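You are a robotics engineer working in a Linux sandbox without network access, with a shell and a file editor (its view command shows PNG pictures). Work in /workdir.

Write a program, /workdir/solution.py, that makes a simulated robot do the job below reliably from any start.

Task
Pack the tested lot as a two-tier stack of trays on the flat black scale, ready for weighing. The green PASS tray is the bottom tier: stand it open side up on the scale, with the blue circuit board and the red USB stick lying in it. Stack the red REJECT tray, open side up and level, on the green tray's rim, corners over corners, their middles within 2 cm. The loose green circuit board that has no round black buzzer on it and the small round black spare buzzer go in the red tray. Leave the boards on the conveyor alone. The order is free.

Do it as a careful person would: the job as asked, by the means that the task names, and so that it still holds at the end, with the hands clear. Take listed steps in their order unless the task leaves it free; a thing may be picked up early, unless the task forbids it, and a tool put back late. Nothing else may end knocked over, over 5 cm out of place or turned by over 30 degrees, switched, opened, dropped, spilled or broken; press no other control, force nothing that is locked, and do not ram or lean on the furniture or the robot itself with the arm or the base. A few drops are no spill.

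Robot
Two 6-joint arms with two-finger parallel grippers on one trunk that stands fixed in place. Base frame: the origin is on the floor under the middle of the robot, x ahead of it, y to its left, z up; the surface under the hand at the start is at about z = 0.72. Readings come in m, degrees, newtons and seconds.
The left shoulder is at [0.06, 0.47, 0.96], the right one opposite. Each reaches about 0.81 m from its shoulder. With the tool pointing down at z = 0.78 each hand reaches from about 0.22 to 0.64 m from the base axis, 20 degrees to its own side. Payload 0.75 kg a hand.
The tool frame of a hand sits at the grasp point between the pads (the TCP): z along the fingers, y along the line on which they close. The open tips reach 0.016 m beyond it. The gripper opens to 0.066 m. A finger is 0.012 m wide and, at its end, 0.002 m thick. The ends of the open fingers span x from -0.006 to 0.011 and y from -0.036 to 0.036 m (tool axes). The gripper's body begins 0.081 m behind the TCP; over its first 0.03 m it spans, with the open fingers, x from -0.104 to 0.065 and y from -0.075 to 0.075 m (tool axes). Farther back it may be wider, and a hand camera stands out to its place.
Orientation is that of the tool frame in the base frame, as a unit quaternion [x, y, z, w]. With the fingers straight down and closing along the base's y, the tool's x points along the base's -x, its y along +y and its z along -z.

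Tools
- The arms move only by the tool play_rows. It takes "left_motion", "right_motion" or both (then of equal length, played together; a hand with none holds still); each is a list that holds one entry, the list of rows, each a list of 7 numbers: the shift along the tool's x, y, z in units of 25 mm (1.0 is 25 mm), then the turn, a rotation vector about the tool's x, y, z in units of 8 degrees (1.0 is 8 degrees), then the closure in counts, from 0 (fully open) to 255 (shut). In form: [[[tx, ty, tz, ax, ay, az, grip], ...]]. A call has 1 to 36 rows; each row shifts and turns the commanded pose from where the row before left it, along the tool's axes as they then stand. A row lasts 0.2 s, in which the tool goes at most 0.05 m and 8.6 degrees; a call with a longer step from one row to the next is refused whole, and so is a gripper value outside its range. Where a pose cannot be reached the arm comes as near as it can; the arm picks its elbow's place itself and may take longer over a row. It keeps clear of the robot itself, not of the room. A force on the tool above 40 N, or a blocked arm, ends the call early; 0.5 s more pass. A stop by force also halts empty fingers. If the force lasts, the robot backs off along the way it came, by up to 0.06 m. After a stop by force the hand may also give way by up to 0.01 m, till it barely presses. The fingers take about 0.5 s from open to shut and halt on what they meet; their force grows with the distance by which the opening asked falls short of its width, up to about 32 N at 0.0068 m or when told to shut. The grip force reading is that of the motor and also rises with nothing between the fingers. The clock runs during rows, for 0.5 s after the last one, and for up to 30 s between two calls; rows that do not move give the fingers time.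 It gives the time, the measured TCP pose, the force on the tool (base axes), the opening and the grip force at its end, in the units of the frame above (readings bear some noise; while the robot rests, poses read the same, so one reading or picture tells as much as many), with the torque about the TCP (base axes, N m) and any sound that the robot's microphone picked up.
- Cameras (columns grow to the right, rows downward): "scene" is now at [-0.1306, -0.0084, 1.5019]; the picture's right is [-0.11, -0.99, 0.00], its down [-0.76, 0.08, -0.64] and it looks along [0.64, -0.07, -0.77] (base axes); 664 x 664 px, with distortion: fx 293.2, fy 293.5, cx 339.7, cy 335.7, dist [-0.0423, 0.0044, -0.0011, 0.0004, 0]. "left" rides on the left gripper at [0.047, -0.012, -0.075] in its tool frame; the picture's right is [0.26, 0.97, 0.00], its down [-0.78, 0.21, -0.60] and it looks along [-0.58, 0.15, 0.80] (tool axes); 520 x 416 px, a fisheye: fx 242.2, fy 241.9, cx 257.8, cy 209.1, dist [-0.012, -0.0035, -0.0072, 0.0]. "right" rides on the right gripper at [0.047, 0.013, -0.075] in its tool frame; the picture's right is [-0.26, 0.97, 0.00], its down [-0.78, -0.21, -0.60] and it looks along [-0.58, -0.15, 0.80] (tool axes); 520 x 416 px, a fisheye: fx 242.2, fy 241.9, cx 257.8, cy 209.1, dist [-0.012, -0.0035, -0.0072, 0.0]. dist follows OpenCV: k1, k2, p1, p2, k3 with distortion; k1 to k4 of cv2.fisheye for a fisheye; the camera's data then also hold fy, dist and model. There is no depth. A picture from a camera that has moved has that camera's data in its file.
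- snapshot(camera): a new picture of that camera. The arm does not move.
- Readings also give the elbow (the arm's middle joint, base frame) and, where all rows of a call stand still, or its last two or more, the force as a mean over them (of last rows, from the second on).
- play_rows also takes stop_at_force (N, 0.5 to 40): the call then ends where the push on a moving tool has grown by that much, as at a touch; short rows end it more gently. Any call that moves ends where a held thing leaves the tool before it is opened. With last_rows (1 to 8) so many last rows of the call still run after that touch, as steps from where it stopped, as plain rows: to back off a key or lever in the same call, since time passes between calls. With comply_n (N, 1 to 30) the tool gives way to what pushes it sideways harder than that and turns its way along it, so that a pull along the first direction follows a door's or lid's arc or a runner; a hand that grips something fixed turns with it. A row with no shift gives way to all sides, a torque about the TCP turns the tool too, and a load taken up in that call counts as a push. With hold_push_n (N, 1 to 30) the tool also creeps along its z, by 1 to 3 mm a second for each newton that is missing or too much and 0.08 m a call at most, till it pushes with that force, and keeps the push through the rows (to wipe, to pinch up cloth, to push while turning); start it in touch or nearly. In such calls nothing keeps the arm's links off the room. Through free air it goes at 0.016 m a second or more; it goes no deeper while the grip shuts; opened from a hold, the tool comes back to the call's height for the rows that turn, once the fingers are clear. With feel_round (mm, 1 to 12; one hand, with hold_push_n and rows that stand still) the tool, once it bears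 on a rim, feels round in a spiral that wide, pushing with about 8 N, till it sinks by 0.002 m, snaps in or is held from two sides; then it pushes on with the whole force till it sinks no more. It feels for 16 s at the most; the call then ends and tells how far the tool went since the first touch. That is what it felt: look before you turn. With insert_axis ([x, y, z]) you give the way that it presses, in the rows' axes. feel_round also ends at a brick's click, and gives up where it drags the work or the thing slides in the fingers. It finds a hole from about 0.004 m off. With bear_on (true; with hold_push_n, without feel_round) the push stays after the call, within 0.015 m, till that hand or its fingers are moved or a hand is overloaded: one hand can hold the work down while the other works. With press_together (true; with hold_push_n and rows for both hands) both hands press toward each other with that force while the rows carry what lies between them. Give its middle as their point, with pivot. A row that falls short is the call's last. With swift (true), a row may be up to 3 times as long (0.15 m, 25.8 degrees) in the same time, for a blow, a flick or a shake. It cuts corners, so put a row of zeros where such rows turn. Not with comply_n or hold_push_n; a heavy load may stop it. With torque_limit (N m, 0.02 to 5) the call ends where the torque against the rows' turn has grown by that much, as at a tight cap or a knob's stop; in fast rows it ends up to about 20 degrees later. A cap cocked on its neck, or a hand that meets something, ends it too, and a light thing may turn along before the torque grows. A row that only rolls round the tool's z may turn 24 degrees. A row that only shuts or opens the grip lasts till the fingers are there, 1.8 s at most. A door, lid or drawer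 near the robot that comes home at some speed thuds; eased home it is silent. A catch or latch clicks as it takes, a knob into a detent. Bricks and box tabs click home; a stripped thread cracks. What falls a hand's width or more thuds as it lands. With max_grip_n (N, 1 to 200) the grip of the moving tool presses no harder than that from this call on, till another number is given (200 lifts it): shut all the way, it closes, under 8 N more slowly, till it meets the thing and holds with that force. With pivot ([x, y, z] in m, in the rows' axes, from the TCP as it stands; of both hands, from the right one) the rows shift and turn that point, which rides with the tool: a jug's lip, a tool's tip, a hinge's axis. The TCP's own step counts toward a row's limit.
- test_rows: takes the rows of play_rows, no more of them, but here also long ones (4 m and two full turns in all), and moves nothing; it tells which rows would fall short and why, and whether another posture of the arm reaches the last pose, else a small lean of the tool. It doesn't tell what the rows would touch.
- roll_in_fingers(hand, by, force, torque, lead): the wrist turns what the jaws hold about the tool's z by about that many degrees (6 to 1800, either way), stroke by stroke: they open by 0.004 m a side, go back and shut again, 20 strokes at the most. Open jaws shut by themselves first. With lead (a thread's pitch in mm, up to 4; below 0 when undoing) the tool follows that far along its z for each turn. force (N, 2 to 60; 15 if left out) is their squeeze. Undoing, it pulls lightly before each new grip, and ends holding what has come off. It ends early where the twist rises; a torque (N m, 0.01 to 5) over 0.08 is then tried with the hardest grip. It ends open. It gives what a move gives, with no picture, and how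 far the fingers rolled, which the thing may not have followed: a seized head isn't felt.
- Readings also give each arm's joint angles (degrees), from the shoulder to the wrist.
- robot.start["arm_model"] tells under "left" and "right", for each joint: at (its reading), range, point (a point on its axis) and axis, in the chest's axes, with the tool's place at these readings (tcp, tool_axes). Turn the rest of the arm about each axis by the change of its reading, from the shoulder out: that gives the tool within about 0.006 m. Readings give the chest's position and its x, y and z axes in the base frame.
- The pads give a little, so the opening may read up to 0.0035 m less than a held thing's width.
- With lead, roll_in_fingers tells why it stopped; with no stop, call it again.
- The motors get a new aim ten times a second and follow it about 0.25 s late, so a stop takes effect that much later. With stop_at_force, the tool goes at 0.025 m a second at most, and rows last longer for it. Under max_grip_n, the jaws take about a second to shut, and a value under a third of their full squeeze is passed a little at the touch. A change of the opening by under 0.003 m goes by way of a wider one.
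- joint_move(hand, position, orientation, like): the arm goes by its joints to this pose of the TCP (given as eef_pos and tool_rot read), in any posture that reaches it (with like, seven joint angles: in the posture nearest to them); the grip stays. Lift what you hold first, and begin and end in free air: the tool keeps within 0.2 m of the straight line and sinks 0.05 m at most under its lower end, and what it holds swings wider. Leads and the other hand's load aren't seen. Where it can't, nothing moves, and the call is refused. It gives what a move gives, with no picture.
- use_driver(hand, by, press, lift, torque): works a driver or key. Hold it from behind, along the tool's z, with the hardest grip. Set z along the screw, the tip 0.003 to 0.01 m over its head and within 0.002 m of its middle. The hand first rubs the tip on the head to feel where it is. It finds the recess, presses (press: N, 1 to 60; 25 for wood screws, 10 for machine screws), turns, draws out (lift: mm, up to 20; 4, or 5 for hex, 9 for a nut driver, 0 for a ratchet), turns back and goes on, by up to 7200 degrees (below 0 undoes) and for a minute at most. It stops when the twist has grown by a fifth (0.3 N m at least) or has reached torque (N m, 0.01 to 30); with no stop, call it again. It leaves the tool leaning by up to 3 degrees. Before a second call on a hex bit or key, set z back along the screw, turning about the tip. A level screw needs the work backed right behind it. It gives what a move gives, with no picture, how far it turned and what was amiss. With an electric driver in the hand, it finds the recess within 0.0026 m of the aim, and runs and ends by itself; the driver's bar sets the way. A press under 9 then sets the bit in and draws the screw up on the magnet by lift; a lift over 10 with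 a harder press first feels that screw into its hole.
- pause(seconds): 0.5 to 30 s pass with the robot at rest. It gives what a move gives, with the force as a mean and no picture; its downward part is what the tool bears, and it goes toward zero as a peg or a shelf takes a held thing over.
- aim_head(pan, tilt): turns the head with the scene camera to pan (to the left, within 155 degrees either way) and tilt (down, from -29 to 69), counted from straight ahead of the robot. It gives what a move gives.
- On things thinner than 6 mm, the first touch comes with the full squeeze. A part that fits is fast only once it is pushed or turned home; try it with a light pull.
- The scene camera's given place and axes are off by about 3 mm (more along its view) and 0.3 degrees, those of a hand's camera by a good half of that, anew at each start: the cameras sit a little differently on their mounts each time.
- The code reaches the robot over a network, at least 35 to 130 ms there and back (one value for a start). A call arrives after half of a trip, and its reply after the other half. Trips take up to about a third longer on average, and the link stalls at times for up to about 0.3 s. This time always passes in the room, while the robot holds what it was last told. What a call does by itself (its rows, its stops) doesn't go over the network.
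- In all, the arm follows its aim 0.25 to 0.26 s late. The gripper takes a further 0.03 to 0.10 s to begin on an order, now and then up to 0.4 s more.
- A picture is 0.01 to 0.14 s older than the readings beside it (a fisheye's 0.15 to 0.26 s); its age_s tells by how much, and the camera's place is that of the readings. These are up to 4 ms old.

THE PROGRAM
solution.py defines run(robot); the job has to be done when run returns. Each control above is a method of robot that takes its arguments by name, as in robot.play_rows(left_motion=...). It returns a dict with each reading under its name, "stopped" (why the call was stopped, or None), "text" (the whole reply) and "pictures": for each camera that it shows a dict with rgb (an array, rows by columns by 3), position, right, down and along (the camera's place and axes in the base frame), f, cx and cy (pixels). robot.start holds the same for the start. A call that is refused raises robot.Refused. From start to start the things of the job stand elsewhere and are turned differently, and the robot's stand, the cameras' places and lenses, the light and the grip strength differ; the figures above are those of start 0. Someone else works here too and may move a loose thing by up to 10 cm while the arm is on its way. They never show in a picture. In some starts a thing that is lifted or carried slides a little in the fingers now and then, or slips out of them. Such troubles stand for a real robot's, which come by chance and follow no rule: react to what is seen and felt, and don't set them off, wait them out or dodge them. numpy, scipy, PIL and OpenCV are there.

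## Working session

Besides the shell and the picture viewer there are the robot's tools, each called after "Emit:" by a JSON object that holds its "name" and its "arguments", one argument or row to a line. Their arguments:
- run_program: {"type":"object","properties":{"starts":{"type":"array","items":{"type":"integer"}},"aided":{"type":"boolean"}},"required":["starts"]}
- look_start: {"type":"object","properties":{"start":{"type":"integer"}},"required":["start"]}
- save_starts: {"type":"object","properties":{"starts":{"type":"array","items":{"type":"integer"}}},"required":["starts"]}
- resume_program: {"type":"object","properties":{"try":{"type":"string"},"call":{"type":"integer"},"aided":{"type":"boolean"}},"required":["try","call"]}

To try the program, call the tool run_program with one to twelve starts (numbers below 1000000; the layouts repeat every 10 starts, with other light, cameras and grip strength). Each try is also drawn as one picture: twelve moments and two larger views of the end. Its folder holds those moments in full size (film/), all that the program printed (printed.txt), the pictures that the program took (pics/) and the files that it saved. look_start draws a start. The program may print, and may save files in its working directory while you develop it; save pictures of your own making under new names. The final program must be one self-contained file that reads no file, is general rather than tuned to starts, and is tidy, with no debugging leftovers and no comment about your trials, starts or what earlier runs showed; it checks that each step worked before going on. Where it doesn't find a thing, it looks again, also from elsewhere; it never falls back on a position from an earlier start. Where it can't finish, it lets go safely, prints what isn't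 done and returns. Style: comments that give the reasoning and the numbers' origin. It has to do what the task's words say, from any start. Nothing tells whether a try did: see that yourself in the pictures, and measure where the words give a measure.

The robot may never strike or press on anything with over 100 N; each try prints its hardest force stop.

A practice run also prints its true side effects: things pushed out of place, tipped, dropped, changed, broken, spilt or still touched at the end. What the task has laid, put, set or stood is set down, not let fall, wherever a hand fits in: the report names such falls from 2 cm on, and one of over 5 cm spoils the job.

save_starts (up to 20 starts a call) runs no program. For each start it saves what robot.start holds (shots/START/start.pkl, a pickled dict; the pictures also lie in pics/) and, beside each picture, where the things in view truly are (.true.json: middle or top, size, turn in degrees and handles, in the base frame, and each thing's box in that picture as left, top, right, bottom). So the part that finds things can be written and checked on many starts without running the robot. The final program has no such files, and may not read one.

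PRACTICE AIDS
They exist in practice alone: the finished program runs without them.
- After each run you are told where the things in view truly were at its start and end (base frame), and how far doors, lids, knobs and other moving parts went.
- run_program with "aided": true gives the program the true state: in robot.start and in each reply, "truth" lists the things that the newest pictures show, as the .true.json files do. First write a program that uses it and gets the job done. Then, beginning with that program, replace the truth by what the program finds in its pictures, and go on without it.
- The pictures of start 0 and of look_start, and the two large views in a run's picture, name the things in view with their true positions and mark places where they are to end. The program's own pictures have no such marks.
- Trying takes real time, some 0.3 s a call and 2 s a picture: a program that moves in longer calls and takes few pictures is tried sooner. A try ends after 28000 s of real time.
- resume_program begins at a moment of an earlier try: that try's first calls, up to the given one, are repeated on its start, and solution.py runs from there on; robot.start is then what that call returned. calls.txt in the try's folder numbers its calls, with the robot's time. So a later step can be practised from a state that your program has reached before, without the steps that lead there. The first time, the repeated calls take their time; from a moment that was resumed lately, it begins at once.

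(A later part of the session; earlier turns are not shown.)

```bash
cd /workdir && cat mk.sh && wc -l src/* dev/h.py && cat src/p1_geometry.py src/p2_things.py
```

```text
#!/bin/sh
cd /workdir; if [ "$1" = dev ]; then cat src/p*.py dev/h.py > solution.py; else cat src/p*.py > solution.py; fi; python3 -m py_compile solution.py
  107 src/p1_geometry.py
  151 src/p2_things.py
  184 src/p3_vision.py
  249 src/p4_arm.py
  428 src/p5_job.py
   62 dev/h.py
 1181 total
import copy
import itertools

import cv2
import numpy as np
from scipy import fft
from scipy.spatial import ConvexHull
from scipy.spatial.transform import Rotation

MM = 0.001
DEG = np.pi / 180


# ---------------------------------------------------------------- geometry

def pose(p=(0, 0, 0), R=None):
    T = np.eye(4)
    T[:3, 3] = p
    if R is not None:
        T[:3, :3] = R
    return T


def turn(x=0.0, y=0.0, z=0.0):
    """Rotation matrix of a rotation vector."""
    return cv2.Rodrigues(np.array([x, y, z], float))[0]


def flat(x, y, z, yaw=0.0):
    return pose((x, y, z), turn(z=yaw))


def raised(T, dz):
    return pose((0, 0, dz)) @ T


def inv(T):
    return pose(-T[:3, :3].T @ T[:3, 3], T[:3, :3].T)


def apply(T, points):
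    return np.asarray(points, float) @ T[:3, :3].T + T[:3, 3]


def minus(A, B):
    """Shift and turn (base axes) that take pose B to pose A."""
    return np.r_[A[:3, 3] - B[:3, 3], Rotation.from_matrix(A[:3, :3] @ B[:3, :3].T).as_rotvec()]


def plus(T, d):
    return pose(T[:3, 3] + d[:3], turn(*d[3:]) @ T[:3, :3])


def yaw_of(T):
    return np.arctan2(T[1, 0], T[0, 0])


def tilt_of(T):
    return np.arccos(np.clip(T[2, 2], -1, 1))


def levelled(T, z=None):
    return flat(T[0, 3], T[1, 3], T[2, 3] if z is None else z, yaw_of(T))


def wrap(angle, period=2 * np.pi):
    return (angle + period / 2) % period - period / 2


def apart(A, B):
    return np.linalg.norm(A[:2, 3] - B[:2, 3])


def nearest_turn(T, like):
    """T, or T turned end for end, whichever is nearer to like."""
    return T if T[:3, 0] @ like[:3, 0] >= 0 else T @ flat(0, 0, 0, np.pi)


def between(some, others):
    """The least gap between two sets of balls (x, y, z, radius)."""
    return (np.linalg.norm(some[:, None, :3] - others[:, :3], axis=-1) - some[:, None, 3] - others[:, 3]).min()


def orthonormal(M):
    u, _, vt = np.linalg.svd(np.asarray(M, float))
    return u @ vt


def box(low, high):
    return np.array(list(itertools.product(*zip(low, high))), float)


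class Solid:
    """A convex body, to ask what it hides from a camera."""

    def __init__(self, corners, margin=0.0):
        self.corners = corners
        planes = np.unique(ConvexHull(corners).equations.round(6), axis=0)
        self.normals, self.offsets = planes[:, :3], planes[:, 3] - margin

    def hides(self, eye, points):
        start = self.normals @ eye + self.offsets
        rate = self.normals @ (points - eye).T
        t = -start[:, None] / np.where(np.abs(rate) < 1e-9, 1e-9, rate)
        enter = np.where(rate < 0, t, 0).max(0)
        leave = np.where(rate >= 0, t, 1).min(0)
        return enter < np.minimum(leave, 1)


# ---------------------------------------------------------------- things

TABLE = 0.72
WALL = 3 * MM
LEANS = np.array([0, 7, -7, 14, -14, 21, -21, 28, -28]) * DEG


def down(yaw=0.0, lean=0.0, roll=0.0):
    """Tool axes with the fingers down. The tool's x (the camera's side) points to yaw; a positive
    lean tips the hand over to that side, a positive roll to the right of it."""
    return turn(z=yaw) @ turn(x=roll) @ turn(y=lean) @ np.diag([1.0, -1.0, -1.0])


def pinch(point, yaw, lean, roll=0.0):
    """The hand's pose when the lowest corner of its finger tips is level with point."""
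    tips = pose(np.add(point, (0, 0, 7 * MM * abs(np.sin(lean)))), down(yaw, lean, roll))
    return tips @ pose((-1 * MM, 0, -16 * MM))


class Thing:
    """A thing of the job. Its frame: middle of the underside, x along its length, z up."""

    corner, pitch = 2 * MM, 2 * MM
    cell, ring, turns = 1.5 * MM, 4 * MM, 24
    slack = 3 * MM
    parts = ()

    def __init__(self, name, colour, size, outline_z=None):
        self.name, self.colour = name, colour
        self.size = np.array(size) * MM
        self.outline_z = np.array(outline_z or (0, size[2])) * MM
        self.corners = box(self.size * [-.5, -.5, 0], self.size * [.5, .5, 1])
        self.rim = self.edge()
        self.holder, self.seat = None, None

    @property
    def pose(self):
        return self.seat if self.holder is None else self.holder.pose @ self.seat

    def put(self, T, holder=None):
        self.holder, self.seat = holder, T if holder is None else inv(holder.pose) @ T

    def blocks(self):
        """Boxes (low and high corner) that a hand must keep out of."""
        return [(self.corners[0], self.corners[-1])]

    def covers(self, point, margin=0.0):
        return (np.abs(apply(inv(self.pose), point)[:2]) < self.size[:2] / 2 + margin).all()

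    def edge(self):
        half = self.size[:2] / 2
        points, normals = [], []
        for axis, sign in itertools.product((0, 1), (-1, 1)):
            n, t = np.eye(3)[axis] * sign, np.eye(3)[1 - axis]
            span = half[1 - axis] - self.corner
            for s in np.linspace(-span, span, int(2 * span / self.pitch) + 2):
                points.append(n * half[axis] + t * s)
                normals.append(n)
        return np.array(points), np.array(normals)

    def outline(self, eye):
        """Points on the silhouette seen from eye, with their outward normals."""
        points, normals = self.rim[0].copy(), self.rim[1]
        points[:, 2] = np.where(((eye - points) * normals).sum(1) > 0, *self.outline_z)
        return points, normals

    def stencil(self, yaw, slant, cell, ring):
        """Masks of the silhouette and of a ring round it, as seen on the plane at half height."""
        n = int((np.linalg.norm(self.size) * 0.7 + 2 * ring) / cell)

        def drawn(points):
            flatly = (points @ turn(z=yaw).T)[:, :2] + np.outer(points[:, 2] - self.outline_z.mean(), slant)
            hull = cv2.convexHull(np.int32(np.round((flatly[:, ::-1] / cell + n) * 16)))
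            return cv2.fillConvexPoly(np.zeros((2 * n + 1, 2 * n + 1), np.uint8), hull, 1, shift=4)

        points = self.rim[0]
        inside = drawn(np.vstack([points + (0, 0, z) for z in self.outline_z]))
        distance = cv2.distanceTransform(1 - inside, cv2.DIST_L2, 5) * cell
        around = (distance > ring / 2) & (distance < ring * 1.5)
        for part in self.parts:
            inside &= 1 - drawn(part.corners)
        return np.float32(inside), np.float32(around)


class Scale(Thing):
    corner, pitch = 22 * MM, 6 * MM
    cell, ring, turns = 4 * MM, 8 * MM, 36
    slack = 12 * MM

    def stencil(self, yaw, slant, cell, ring):
        inside, around = super().stencil(yaw, slant, cell, ring)
        return inside * (cv2.distanceTransform(np.uint8(inside), cv2.DIST_L2, 5) * cell < 17 * MM), around


class Tray(Thing):
    corner, pitch = 7 * MM, 5 * MM
    cell, ring, turns = 3 * MM, 8 * MM, 36
    slack = 10 * MM
    opening, thickness = 34 * MM, (0.5 * MM, 6 * MM)

    def blocks(self):
        low, high = self.corners[0], self.corners[-1]
        return [wall for axis in np.eye(3, dtype=bool)[:2] for wall in
                ((low, np.where(axis, low + WALL, high)), (np.where(axis, high - WALL, low), high))]

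    def grips(self):
        for side in range(4):
            out = side * np.pi / 2
            middle = turn(z=out)[:, 0] * (self.size[side % 2] - WALL) / 2 + (0, 0, 13 * MM)
            for camera, lean in itertools.product((-1, 1), LEANS):
                yield pinch(middle, out + camera * np.pi / 2, lean), 0.0


class Board(Thing):
    corner, pitch = 2 * MM, 3 * MM
    cell, ring, turns = 2 * MM, 4 * MM, 36
    slack = 4 * MM
    parts = [Solid(box((-38 * MM, s * 22 * MM, 5 * MM), (38 * MM, s * 28 * MM, 12 * MM))) for s in (-1, 1)]
    opening, thickness = 24 * MM, (2.5 * MM, 10 * MM)

    def grips(self):
        for row, yaw, lean in itertools.product((-1, 1), (0, np.pi), LEANS):
            along = np.cos(yaw) * np.clip(lean / (15 * DEG), -1, 1) * 10 * MM
            yield pinch((along, row * 25 * MM, 5 * MM), yaw, lean, row * np.cos(yaw) * 3 * DEG), 0.0


class Stick(Thing):
    opening, thickness = 36 * MM, (13 * MM, 21 * MM)

    def blocks(self):
        return [(self.corners[0] - (14 * MM, 0, 0), self.corners[-1] + (14 * MM, 0, 0))]

    def grips(self):
        for yaw, lean in itertools.product((0, np.pi), LEANS):
            yield pinch((0, 0, 0), yaw, lean), 0.0


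class Buzzer(Thing):
    cell, ring, turns = 1 * MM, 4 * MM, 1
    opening, thickness = 30 * MM, (7 * MM, 15 * MM)

    def grips(self):
        for yaw, lean in itertools.product(np.arange(0, 360, 30) * DEG, LEANS):
            yield pinch((0, 0, 0), yaw, lean), 0.0

    def edge(self):
        angles = np.arange(0, 360, 15) * DEG
        normals = np.column_stack([np.cos(angles), np.sin(angles), 0 * angles])
        return normals * self.size[0] / 2, normals
```

```bash
cd /workdir && cat src/p3_vision.py
```

```text
# ---------------------------------------------------------------- pictures

def finger_solids(gap, margin):
    wedge = [(-7, 0, 18), (8, 0, 18), (-7, 3, 18), (8, 3, 18), (21, 5, -39), (21, 23, -39),
             (-28, 7, -58), (-28, 28, -58)]
    base = box((-22, 6, -85), (27, 30, -40))
    return [Solid((np.array(part) * MM + (0, gap / 2, 0)) * (1, side, 1), margin)
            for part in (wedge, base) for side in (-1, 1)]


def white_balance(picture):
    pixels = picture["rgb"].reshape(-1, 3).astype(float)
    level = pixels.mean(1)
    grey = (level > 70) & (level < 235) & (np.ptp(pixels, axis=1) < 0.2 * level)
    return 160 / np.median(pixels[grey], axis=0) if grey.sum() > 1000 else np.ones(3)


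class View:
    """One picture with its lens, its place and what stands in its way."""

    def __init__(self, picture, gain=None, place=None):
        self.lens = picture
        axes = np.column_stack([picture[k] for k in ("right", "down", "along")])
        self.place = pose(picture["position"], orthonormal(axes)) if place is None else place
        self.blockers = []
        self.rgb = picture["rgb"].astype(np.float32)
        if gain is not None:
            self.rgb *= np.float32(gain)
        self.maps = {}

    def project(self, points):
        x, y, z = np.moveaxis(apply(inv(self.place), points), -1, 0)
        lens, k = self.lens, self.lens["dist"]
        r = np.hypot(x, y) + 1e-12
        angle = np.arctan2(r, z)
        if lens["model"] == "fisheye":
            a2 = np.minimum(angle, 1.3) ** 2
            s = angle * (1 + a2 * (k[0] + a2 * (k[1] + a2 * (k[2] + a2 * k[3])))) / r
            u, v = x * s, y * s
        else:
            s = np.tan(np.minimum(angle, 1.1)) / r
            a, b = x * s, y * s
            r2 = a * a + b * b
            s = 1 + r2 * (k[0] + r2 * (k[1] + r2 * k[4]))
            u = a * s + 2 * k[2] * a * b + k[3] * (r2 + 2 * a * a)
            v = b * s + k[2] * (r2 + 2 * b * b) + 2 * k[3] * a * b
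        return np.stack([lens["f"] * u + lens["cx"], lens["fy"] * v + lens["cy"]], -1)

    def shows(self, points):
        uv = self.project(points)
        h, w = self.rgb.shape[:2]
        ok = (uv > 3).all(-1) & (uv < (w - 4, h - 4)).all(-1)
        if self.lens["model"] == "fisheye":
            ok &= np.linalg.norm(uv - (self.lens["cx"], self.lens["cy"]), axis=-1) < 0.48 * w
        for place, solid in self.blockers:
            back = inv(place)
            ok[ok] = ~solid.hides(apply(back, self.place[:3, 3]), apply(back, points[ok]))
        return ok

    def map(self, colour):
        if colour not in self.maps:
            r, g, b = np.moveaxis(self.rgb, -1, 0)
            self.maps[colour] = {"red": lambda: r - np.maximum(g, b),
                                 "green": lambda: np.minimum(g - r, 1.3 * (g - b)),
                                 "blue": lambda: b - (r + g) / 2,
                                 "dark": lambda: 50 * np.log(170 / (self.rgb.max(-1) + 10))}[colour]()
        return self.maps[colour]

    @staticmethod
    def sample(image, uv):
        uv = uv.astype(np.float32)
        return cv2.remap(image, uv[..., 0], uv[..., 1], cv2.INTER_LINEAR, borderMode=cv2.BORDER_REPLICATE)


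SURELY = {"red": (12, 40), "green": (6, 22), "blue": (8, 30), "dark": (0, 60)}


def search(view, thing, middle, span, base, coarse):
    """The likeliest places (score, pose) of a thing that stands level at the height base."""
    cell, turns = (2 * thing.cell, -(-thing.turns // 4)) if coarse else (thing.cell, thing.turns)
    z, eye = base + thing.outline_z.mean(), view.place[:3, 3]
    yaws = np.arange(turns) * np.pi / turns
    ring = max(thing.ring, 2.2 * np.linalg.norm(np.r_[middle, z] - eye) / view.lens["f"])
    stencils = [thing.stencil(yaw, (middle - eye[:2]) / (eye[2] - z), cell, ring) for yaw in yaws]
    n = len(stencils[0][0]) // 2
    xs, ys = (m + cell * np.arange(-k - n, k + n + 1) for m, k in zip(middle, np.ceil(span / cell)))
    grid = np.stack(np.meshgrid(xs, ys, [z], indexing="ij"), -1)[:, :, 0]
    valid = np.float32(view.shows(grid))
    low, high = SURELY[thing.colour]
    image = np.clip((view.sample(view.map(thing.colour), view.project(grid)) - low) / (high - low), 0, 1) * valid
    shape = [fft.next_fast_len(k, True) for k in valid.shape]
    spectra = fft.rfft2(np.stack([valid, image, image ** 2]), shape)

    def means(mask, layers):
        product = spectra[:layers] * fft.rfft2(mask / mask.sum(), shape).conj()
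        return fft.irfft2(product, shape)[:, :len(xs) - 2 * n, :len(ys) - 2 * n]

    scores = []
    for inside, outside in stencils:
        (shown, colour), (free, around, square) = means(inside, 2), means(outside, 3)
        around, square = around / np.maximum(free, 0.05), square / np.maximum(free, 0.05)
        spread = np.sqrt(np.maximum(square - around ** 2, 0))
        scores.append((colour / np.maximum(shown, 0.7) - around - 0.5 * spread) * np.minimum(free / 0.4, 1))
    best, centres, places = np.max(scores, axis=0), grid[n:-n, n:-n, :2], []
    for _ in range(3):
        at = np.unravel_index(best.argmax(), best.shape)
        places.append((best[at], flat(*centres[at], base, yaws[np.argmax([s[at] for s in scores])])))
        best[np.linalg.norm(centres - centres[at], axis=-1) < thing.size[0]] = -1
    return places


def find_edges(view, thing, T, reach):
    """Search across each visible outline point for the place where the thing's colour ends."""
    eye = apply(inv(T), view.place[:3, 3])
    points, normals = thing.outline(eye)
    seen = view.shows(apply(T, points))
    for part in thing.parts:
        seen &= ~part.hides(eye, points)
    points, normals = points[seen], normals[seen]
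    tangents = np.cross((0, 0, 1), normals)
    if len(points) < 4:
        return None
    uv, ahead, out = (view.project(apply(T, points + d * MM)) for d in (0, tangents, normals))
    along = (ahead - uv) / np.linalg.norm(ahead - uv, axis=1, keepdims=True)
    across = along[:, ::-1] * (1, -1)
    across *= np.sign(((out - uv) * across).sum(1, keepdims=True))
    steps = np.arange(-reach - 3, reach + 3.1, 0.5)
    line = uv[:, None] + across[:, None] * steps[:, None]
    profile = np.mean([view.sample(view.map(thing.colour), line + along[:, None] * s)
                       for s in (-1.5, -0.5, 0.5, 1.5)], axis=0)
    taps = np.arange(-6, 7)
    kernel = -taps * np.exp(-taps ** 2 / 8.0)
    fall = cv2.filter2D(profile, -1, np.float32(kernel / kernel[:6].sum())[None])[:, 5:-5]
    steps = steps[5:-5]
    peak = (fall[:, 1:-1] >= fall[:, :-2]) & (fall[:, 1:-1] >= fall[:, 2:])
    best = 1 + np.argmax(peak * fall[:, 1:-1] * (1 - 0.5 * (steps[1:-1] / reach) ** 2), axis=1)
    rows = np.arange(len(points))
    a, b, c = fall[rows, best - 1], fall[rows, best], fall[rows, best + 1]
    offset = steps[best] + 0.25 * np.clip((a - c) / np.minimum(a - 2 * b + c, -1e-6), -1, 1)
    weight = np.clip((b - 4) / 8, 0, 1) * peak[rows, best - 1]
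    return points, across, uv + across * offset[:, None], weight


class Fit:
    def __init__(self, T=None, share=0.0, count=0, spread=None):
        self.pose, self.share, self.count, self.spread = T, share, count, spread


def fit_outline(view, thing, guess, sigma):
    """Pose at which the thing's outline lies on the colour edges (robust Gauss-Newton)."""
    T, prior = guess, np.diag(1 / np.square(sigma))
    pixels = thing.slack * view.lens["f"] / np.linalg.norm(guess[:3, 3] - view.place[:3, 3])
    for reach in np.geomspace(max(pixels, 2.5), 2.5, 5):
        edges = find_edges(view, thing, T, reach)
        if edges is None:
            return Fit()
        points, across, found, weight = edges

        def misfit(U):
            return ((view.project(apply(U, points)) - found) * across).sum(1)

        for scale in np.geomspace(reach / 2, max(reach / 6, 0.5), 4):
            r = misfit(T)
            J = np.column_stack([(misfit(plus(T, d)) - r) / 1e-5 for d in np.eye(6) * 1e-5])
            w = weight / (1 + (r / scale) ** 2) ** 2 / (2 * scale) ** 2
            H = J.T @ (J * w[:, None]) + prior
            T = plus(T, -np.linalg.solve(H, J.T @ (w * r) + prior @ minus(T, guess)))
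    good = (np.abs(misfit(T)) < 1.2) & (weight > 0.3)
    fit = Fit(T, good.mean(), int(good.sum()), np.sqrt(np.diag(np.linalg.inv(H))))
    fit.debug = (points, found, good, misfit(T))
    return fit


def find(view, thing, middle, span, base, sigma):
    """Fits of the thing within span of middle, the likeliest first."""
    fits = []
    for score, T in search(view, thing, np.array(middle), np.array(span), base, coarse=True):
        if score > 0.03:
            score, T = search(view, thing, T[:2, 3], np.full(2, 2.5 * thing.slack), base, coarse=False)[0]
            fits.append(fit_outline(view, thing, T, sigma))
            fits[-1].score = score * fits[-1].share
    return sorted(fits, key=lambda fit: -fit.score)
```

```bash
cd /workdir && cat src/p4_arm.py
```

```text
# ---------------------------------------------------------------- arms

JOINTS = [0, 1, 3, 4, 5, 6]
FULL_GAP = 66 * MM


class Trouble(Exception):
    pass


class Chain:
    """An arm's kinematics, from robot.start["arm_model"]."""

    def __init__(self, model, chest):
        self.zero = np.array(model["at"])[JOINTS] * DEG
        self.low, self.high = np.array(model["range"])[JOINTS].T * DEG + [[5 * DEG], [-5 * DEG]]
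        self.high[2], self.low[4] = 161 * DEG, 10 * DEG
        self.points = apply(chest, np.array(model["point"])[JOINTS])
        axes = np.array(model["axis"])[JOINTS] @ chest[:3, :3].T
        self.axes = axes / np.linalg.norm(axes, axis=1, keepdims=True)
        self.tool = chest @ pose(model["tcp"], orthonormal(np.transpose(model["tool_axes"])))
        self.shoulder = self.points[1]
        self.wrist = apply(inv(self.tool), self.points[4])

    def forward(self, q):
        """Tool pose, Jacobian and a point on each joint's axis."""
        R, p, axes, points = np.eye(3), np.zeros(3), np.empty((6, 3)), np.empty((6, 3))
        for i, angle in enumerate(q - self.zero):
            axes[i], points[i] = R @ self.axes[i], R @ self.points[i] + p
            R = R @ turn(*self.axes[i] * angle)
            p = points[i] - R @ self.points[i]
        T = pose(p, R) @ self.tool
        return T, np.vstack([np.cross(axes, T[:3, 3] - points).T, axes.T]), points

    def solve(self, goal, q):
        for _ in range(30):
            T, J, _ = self.forward(q)
            e = minus(goal, T)
            if np.abs(e).max() < 2e-5:
                break
            step = np.linalg.solve(J.T @ J + 1e-6 * np.eye(6), J.T @ e)
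            q = q + step * min(1, 0.4 / np.abs(step).max())
        return q, np.abs(e).max() < 2e-5

    def arm_vector(self, T):
        return apply(T, self.wrist) - self.shoulder

    def angles(self, T, near=None):
        """Joint angles for a pose (elbow up, wrist bent down), or None where it is out of reach."""
        v = self.arm_vector(T)
        if np.linalg.norm(v) > 0.603:
            return None
        q = near
        if near is None:
            q = np.r_[np.arctan2(v[1], v[0]) * self.axes[0, 2], np.array([20, 95, 0, 65, 0]) * DEG]
            seed, J, _ = self.forward(q)
            q[5] = minus(T, seed)[3:] @ J[3:, 5]
        q, solved = self.solve(T, q)
        if near is None:
            q[5] = wrap(q[5])
        return q if solved and (q > self.low).all() and (q < self.high).all() else None

    def follow(self, path, q):
        angles = []
        for T in path:
            q = self.angles(T, q)
            if q is None:
                return None
            angles.append(q)
        return angles

    def strain(self, T, q):
        """How near a pose lies to the ends of the arm's reach; 1 is worth avoiding."""
        over = [(np.linalg.norm(self.arm_vector(T)) - 0.575) / 0.012, (q[2] - 145 * DEG) / (6 * DEG),
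                (30 * DEG - q[4]) / (8 * DEG), (abs(q[5]) - 140 * DEG) / (10 * DEG)]
        return np.sum(np.maximum(over, 0) ** 2)


def eased(length):
    """Fractions of a way that is length steps long; they start and end gently."""
    n = int(np.ceil(1.3 * length + 1e-9))
    s = np.arange(1, n + 1) / n
    return s - 0.3 * np.sin(2 * np.pi * s) / (2 * np.pi)


def line(A, B, step, long_way=False):
    """Poses from A to B. The turn about the vertical is kept apart from the rest, so that what
    is held level stays level."""
    D = B[:3, :3] @ A[:3, :3].T
    yaw = np.arctan2(D[1, 0] - D[0, 1], D[0, 0] + D[1, 1])
    rest = Rotation.from_matrix(turn(z=-yaw) @ D).as_rotvec()
    if long_way:
        yaw -= np.copysign(2 * np.pi, yaw)
    shift = B[:3, 3] - A[:3, 3]
    length = max(np.linalg.norm(shift), np.hypot(yaw, np.linalg.norm(rest)) * 0.22) / step
    return [pose(A[:3, 3] + shift * k, turn(z=yaw * k) @ turn(*rest * k) @ A[:3, :3]) for k in eased(length)]


def hand_balls(gap):
    """Balls (x, y, z, radius in the tool frame) that fill the fingers, the body and the camera."""
    half = gap / 2 / MM
    finger = [(x, half + r, z, r) for z, r, xs in [(14, 2, (-4, 6)), (5, 3, (-5, 7)), (-5, 4.5, (-6, 8)),
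                                                   (-16, 6.5, (-7, 8)), (-30, 10, (-8, 9)), (-50, 15, (-12, 12))]
              for x in xs]
    body = [(x, y, -96, 15) for x in (-89, -55, -20, 15, 50) for y in (-60, -20, 20, 60)]
    rest = [(47, 0, -80, 22), (0, 0, -150, 45), (0, 0, -200, 45)]
    return np.array(finger + [(x, -y, z, r) for x, y, z, r in finger] + body + rest) * MM


class Arm:
    def __init__(self, robot, side):
        start = robot.start
        self.robot, self.side = robot, side
        chest = pose(start["chest position"], np.transpose(start["chest axes"]))
        self.chain = Chain(start["arm_model"][side], chest)
        self.note(start)
        self.mount = inv(self.read) @ View(start["pictures"][side]).place
        self.lens, self.gain = start["pictures"][side], white_balance(start["pictures"][side])
        self.grip = 0
        self.way, self.trim = np.zeros(6), np.zeros(6)
        self.shift, self.twist = np.zeros(3), np.eye(3)
        self.command = None

    def note(self, reply):
        side = self.side
        self.read = pose(reply[side + "_eef_pos"], Rotation.from_quat(reply[side + "_tool_rot"]).as_matrix())
        self.q = self.chain.solve(self.read, np.array(reply[side + "_joint angles"])[JOINTS] * DEG)[0]
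        self.gap = reply[side + "_finger_gap"]
        self.reply = reply

    @property
    def hand(self):
        """Where the hand truly is, as far as its camera has told."""
        return pose(self.read[:3, 3] + self.shift, self.twist @ self.read[:3, :3])

    def as_read(self, T):
        return pose(T[:3, 3] - self.shift, self.twist.T @ T[:3, :3])

    def correct(self, seen, known):
        """Take the hand to be where it must be for a thing seen at one pose to stand at the other."""
        hand = known @ inv(seen) @ self.hand
        self.shift, self.twist = hand[:3, 3] - self.read[:3, 3], hand[:3, :3] @ self.read[:3, :3].T

    def angles(self, T):
        return self.chain.angles(self.as_read(T))

    def balls(self, T, q, gap):
        """Hand and forearm as balls in the base frame."""
        local = hand_balls(gap)
        elbow, wrist = self.chain.forward(q)[2][[2, 4]]
        forearm = [np.r_[wrist + (elbow - wrist) * k, 35 * MM] for k in (0.2, 0.4, 0.6, 0.8)]
        return np.vstack([np.column_stack([apply(T, local[:, :3]), local[:, 3]]), forearm])

    def view(self):
        picture = self.robot.snapshot(camera=self.side)["pictures"][self.side]
        view = View(picture, self.gain, self.hand @ self.mount)
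        view.blockers = [(self.hand, solid) for solid in finger_solids(self.gap, 3 * MM)]
        return view

    def lag(self, q, way):
        """How far the joints come to rest from their command, by weight and by friction."""
        reach = np.linalg.norm(self.chain.arm_vector(self.chain.forward(q)[0])[:2])
        weight = np.array([0, 4.0 * reach - 0.46, 0.28, 0, 0.1, 0])
        friction = np.array([0.15, 1.85 * reach + 0.35, 0.28, 0.2, 0.1, 0.15])
        return (weight - way * friction) * DEG + self.trim

    def resync(self):
        """Make the commanded pose known again: joint_move is the one call that sets it outright."""
        goal = raised(self.read, 20 * MM)
        self.note(self.robot.joint_move(hand=self.side, position=goal[:3, 3].tolist(),
                                        orientation=Rotation.from_matrix(goal[:3, :3]).as_quat().tolist()))
        self.command, self.trim = goal, np.zeros(6)

    def play(self, commands, still=0):
        if self.command is None:
            self.resync()
        rows = []
        for T in commands:
            local = inv(self.command) @ T
            rv = Rotation.from_matrix(local[:3, :3]).as_rotvec()
            n = int(np.ceil(max(np.linalg.norm(local[:3, 3]) / 0.048, np.linalg.norm(rv) / (8.3 * DEG), 1e-6)))
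            for i in range(n):
                rows.append([*turn(*rv * -i / n) @ local[:3, 3] / n / 0.025, *rv / n / (8 * DEG), self.grip])
            self.command = T
        rows += [[0] * 6 + [self.grip]] * still
        for i in range(0, len(rows), 36):
            reply = self.robot.play_rows(**{self.side + "_motion": [np.array(rows[i:i + 36], float).tolist()]})
            self.note(reply)
            if reply["stopped"]:
                self.command = self.read if "now the measured one" in reply["stopped"] else None
                raise Trouble(reply["stopped"])

    def run(self, angles, free=True):
        """Go through these joint angles. In free air, what is left over trims the next command."""
        commands, before = [], self.q
        for q in angles:
            self.way = np.where(np.abs(q - before) > 0.02 * DEG, np.sign(q - before), self.way)
            commands.append(self.chain.forward(q - self.lag(q, self.way))[0])
            before = q
        self.play(commands, still=2)
        if free:
            left = self.q - angles[-1]
            self.left = left
            if np.abs(left).max() > 4 * DEG:
                self.command = None
                raise Trouble("the %s arm did not get where it was sent" % self.side)
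            self.trim = np.clip(self.trim + left, -1.2 * DEG, 1.2 * DEG)

    def trace(self, path, free=True):
        angles = self.chain.follow([self.as_read(T) for T in path], self.q)
        if angles is None:
            raise Trouble("the %s arm cannot reach far enough" % self.side)
        self.run(angles, free)

    def move(self, goal, step=20 * MM, free=True):
        self.trace(line(self.hand, goal, step), free)

    def settle(self, goal, within=1.5 * MM):
        for _ in range(4):
            self.move(goal, 12 * MM)
            if apart(self.hand, goal) < within:
                break

    def swing(self, goal):
        """Joint angles of a move by the joints, which cannot leave the arm's reach on its way."""
        q = self.angles(goal)
        if q is None:
            raise Trouble("the %s arm cannot reach far enough" % self.side)
        length = max(np.linalg.norm(goal[:3, 3] - self.hand[:3, 3]) / (33 * MM), np.abs(q - self.q).max() / (6 * DEG))
        return [self.q + (q - self.q) * k for k in eased(length)]

    def touch_down(self, goal):
        """Lower the hand to goal and on, till it is held up; then stop pushing. Tells how far over
        goal that was."""
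        self.settle(raised(goal, 10 * MM))
        for depth in (4 * MM, 8 * MM, 12 * MM, 16 * MM):
            self.move(raised(goal, -depth), 5 * MM, free=False)
            height = self.hand[2, 3] - goal[2, 3]
            if height + depth > 3 * MM:
                self.way[1] = -1
                self.play([self.chain.forward(self.q - self.lag(self.q, np.array([0, -0.6, 0, 0, 0, 0])))[0]], still=1)
                return height
        raise Trouble("the %s hand met nothing where it should" % self.side)

    def open(self, gap=FULL_GAP):
        self.grip = int(np.clip(255 * (1 - gap / FULL_GAP), 0, 255))
        self.play([], still=2)
```

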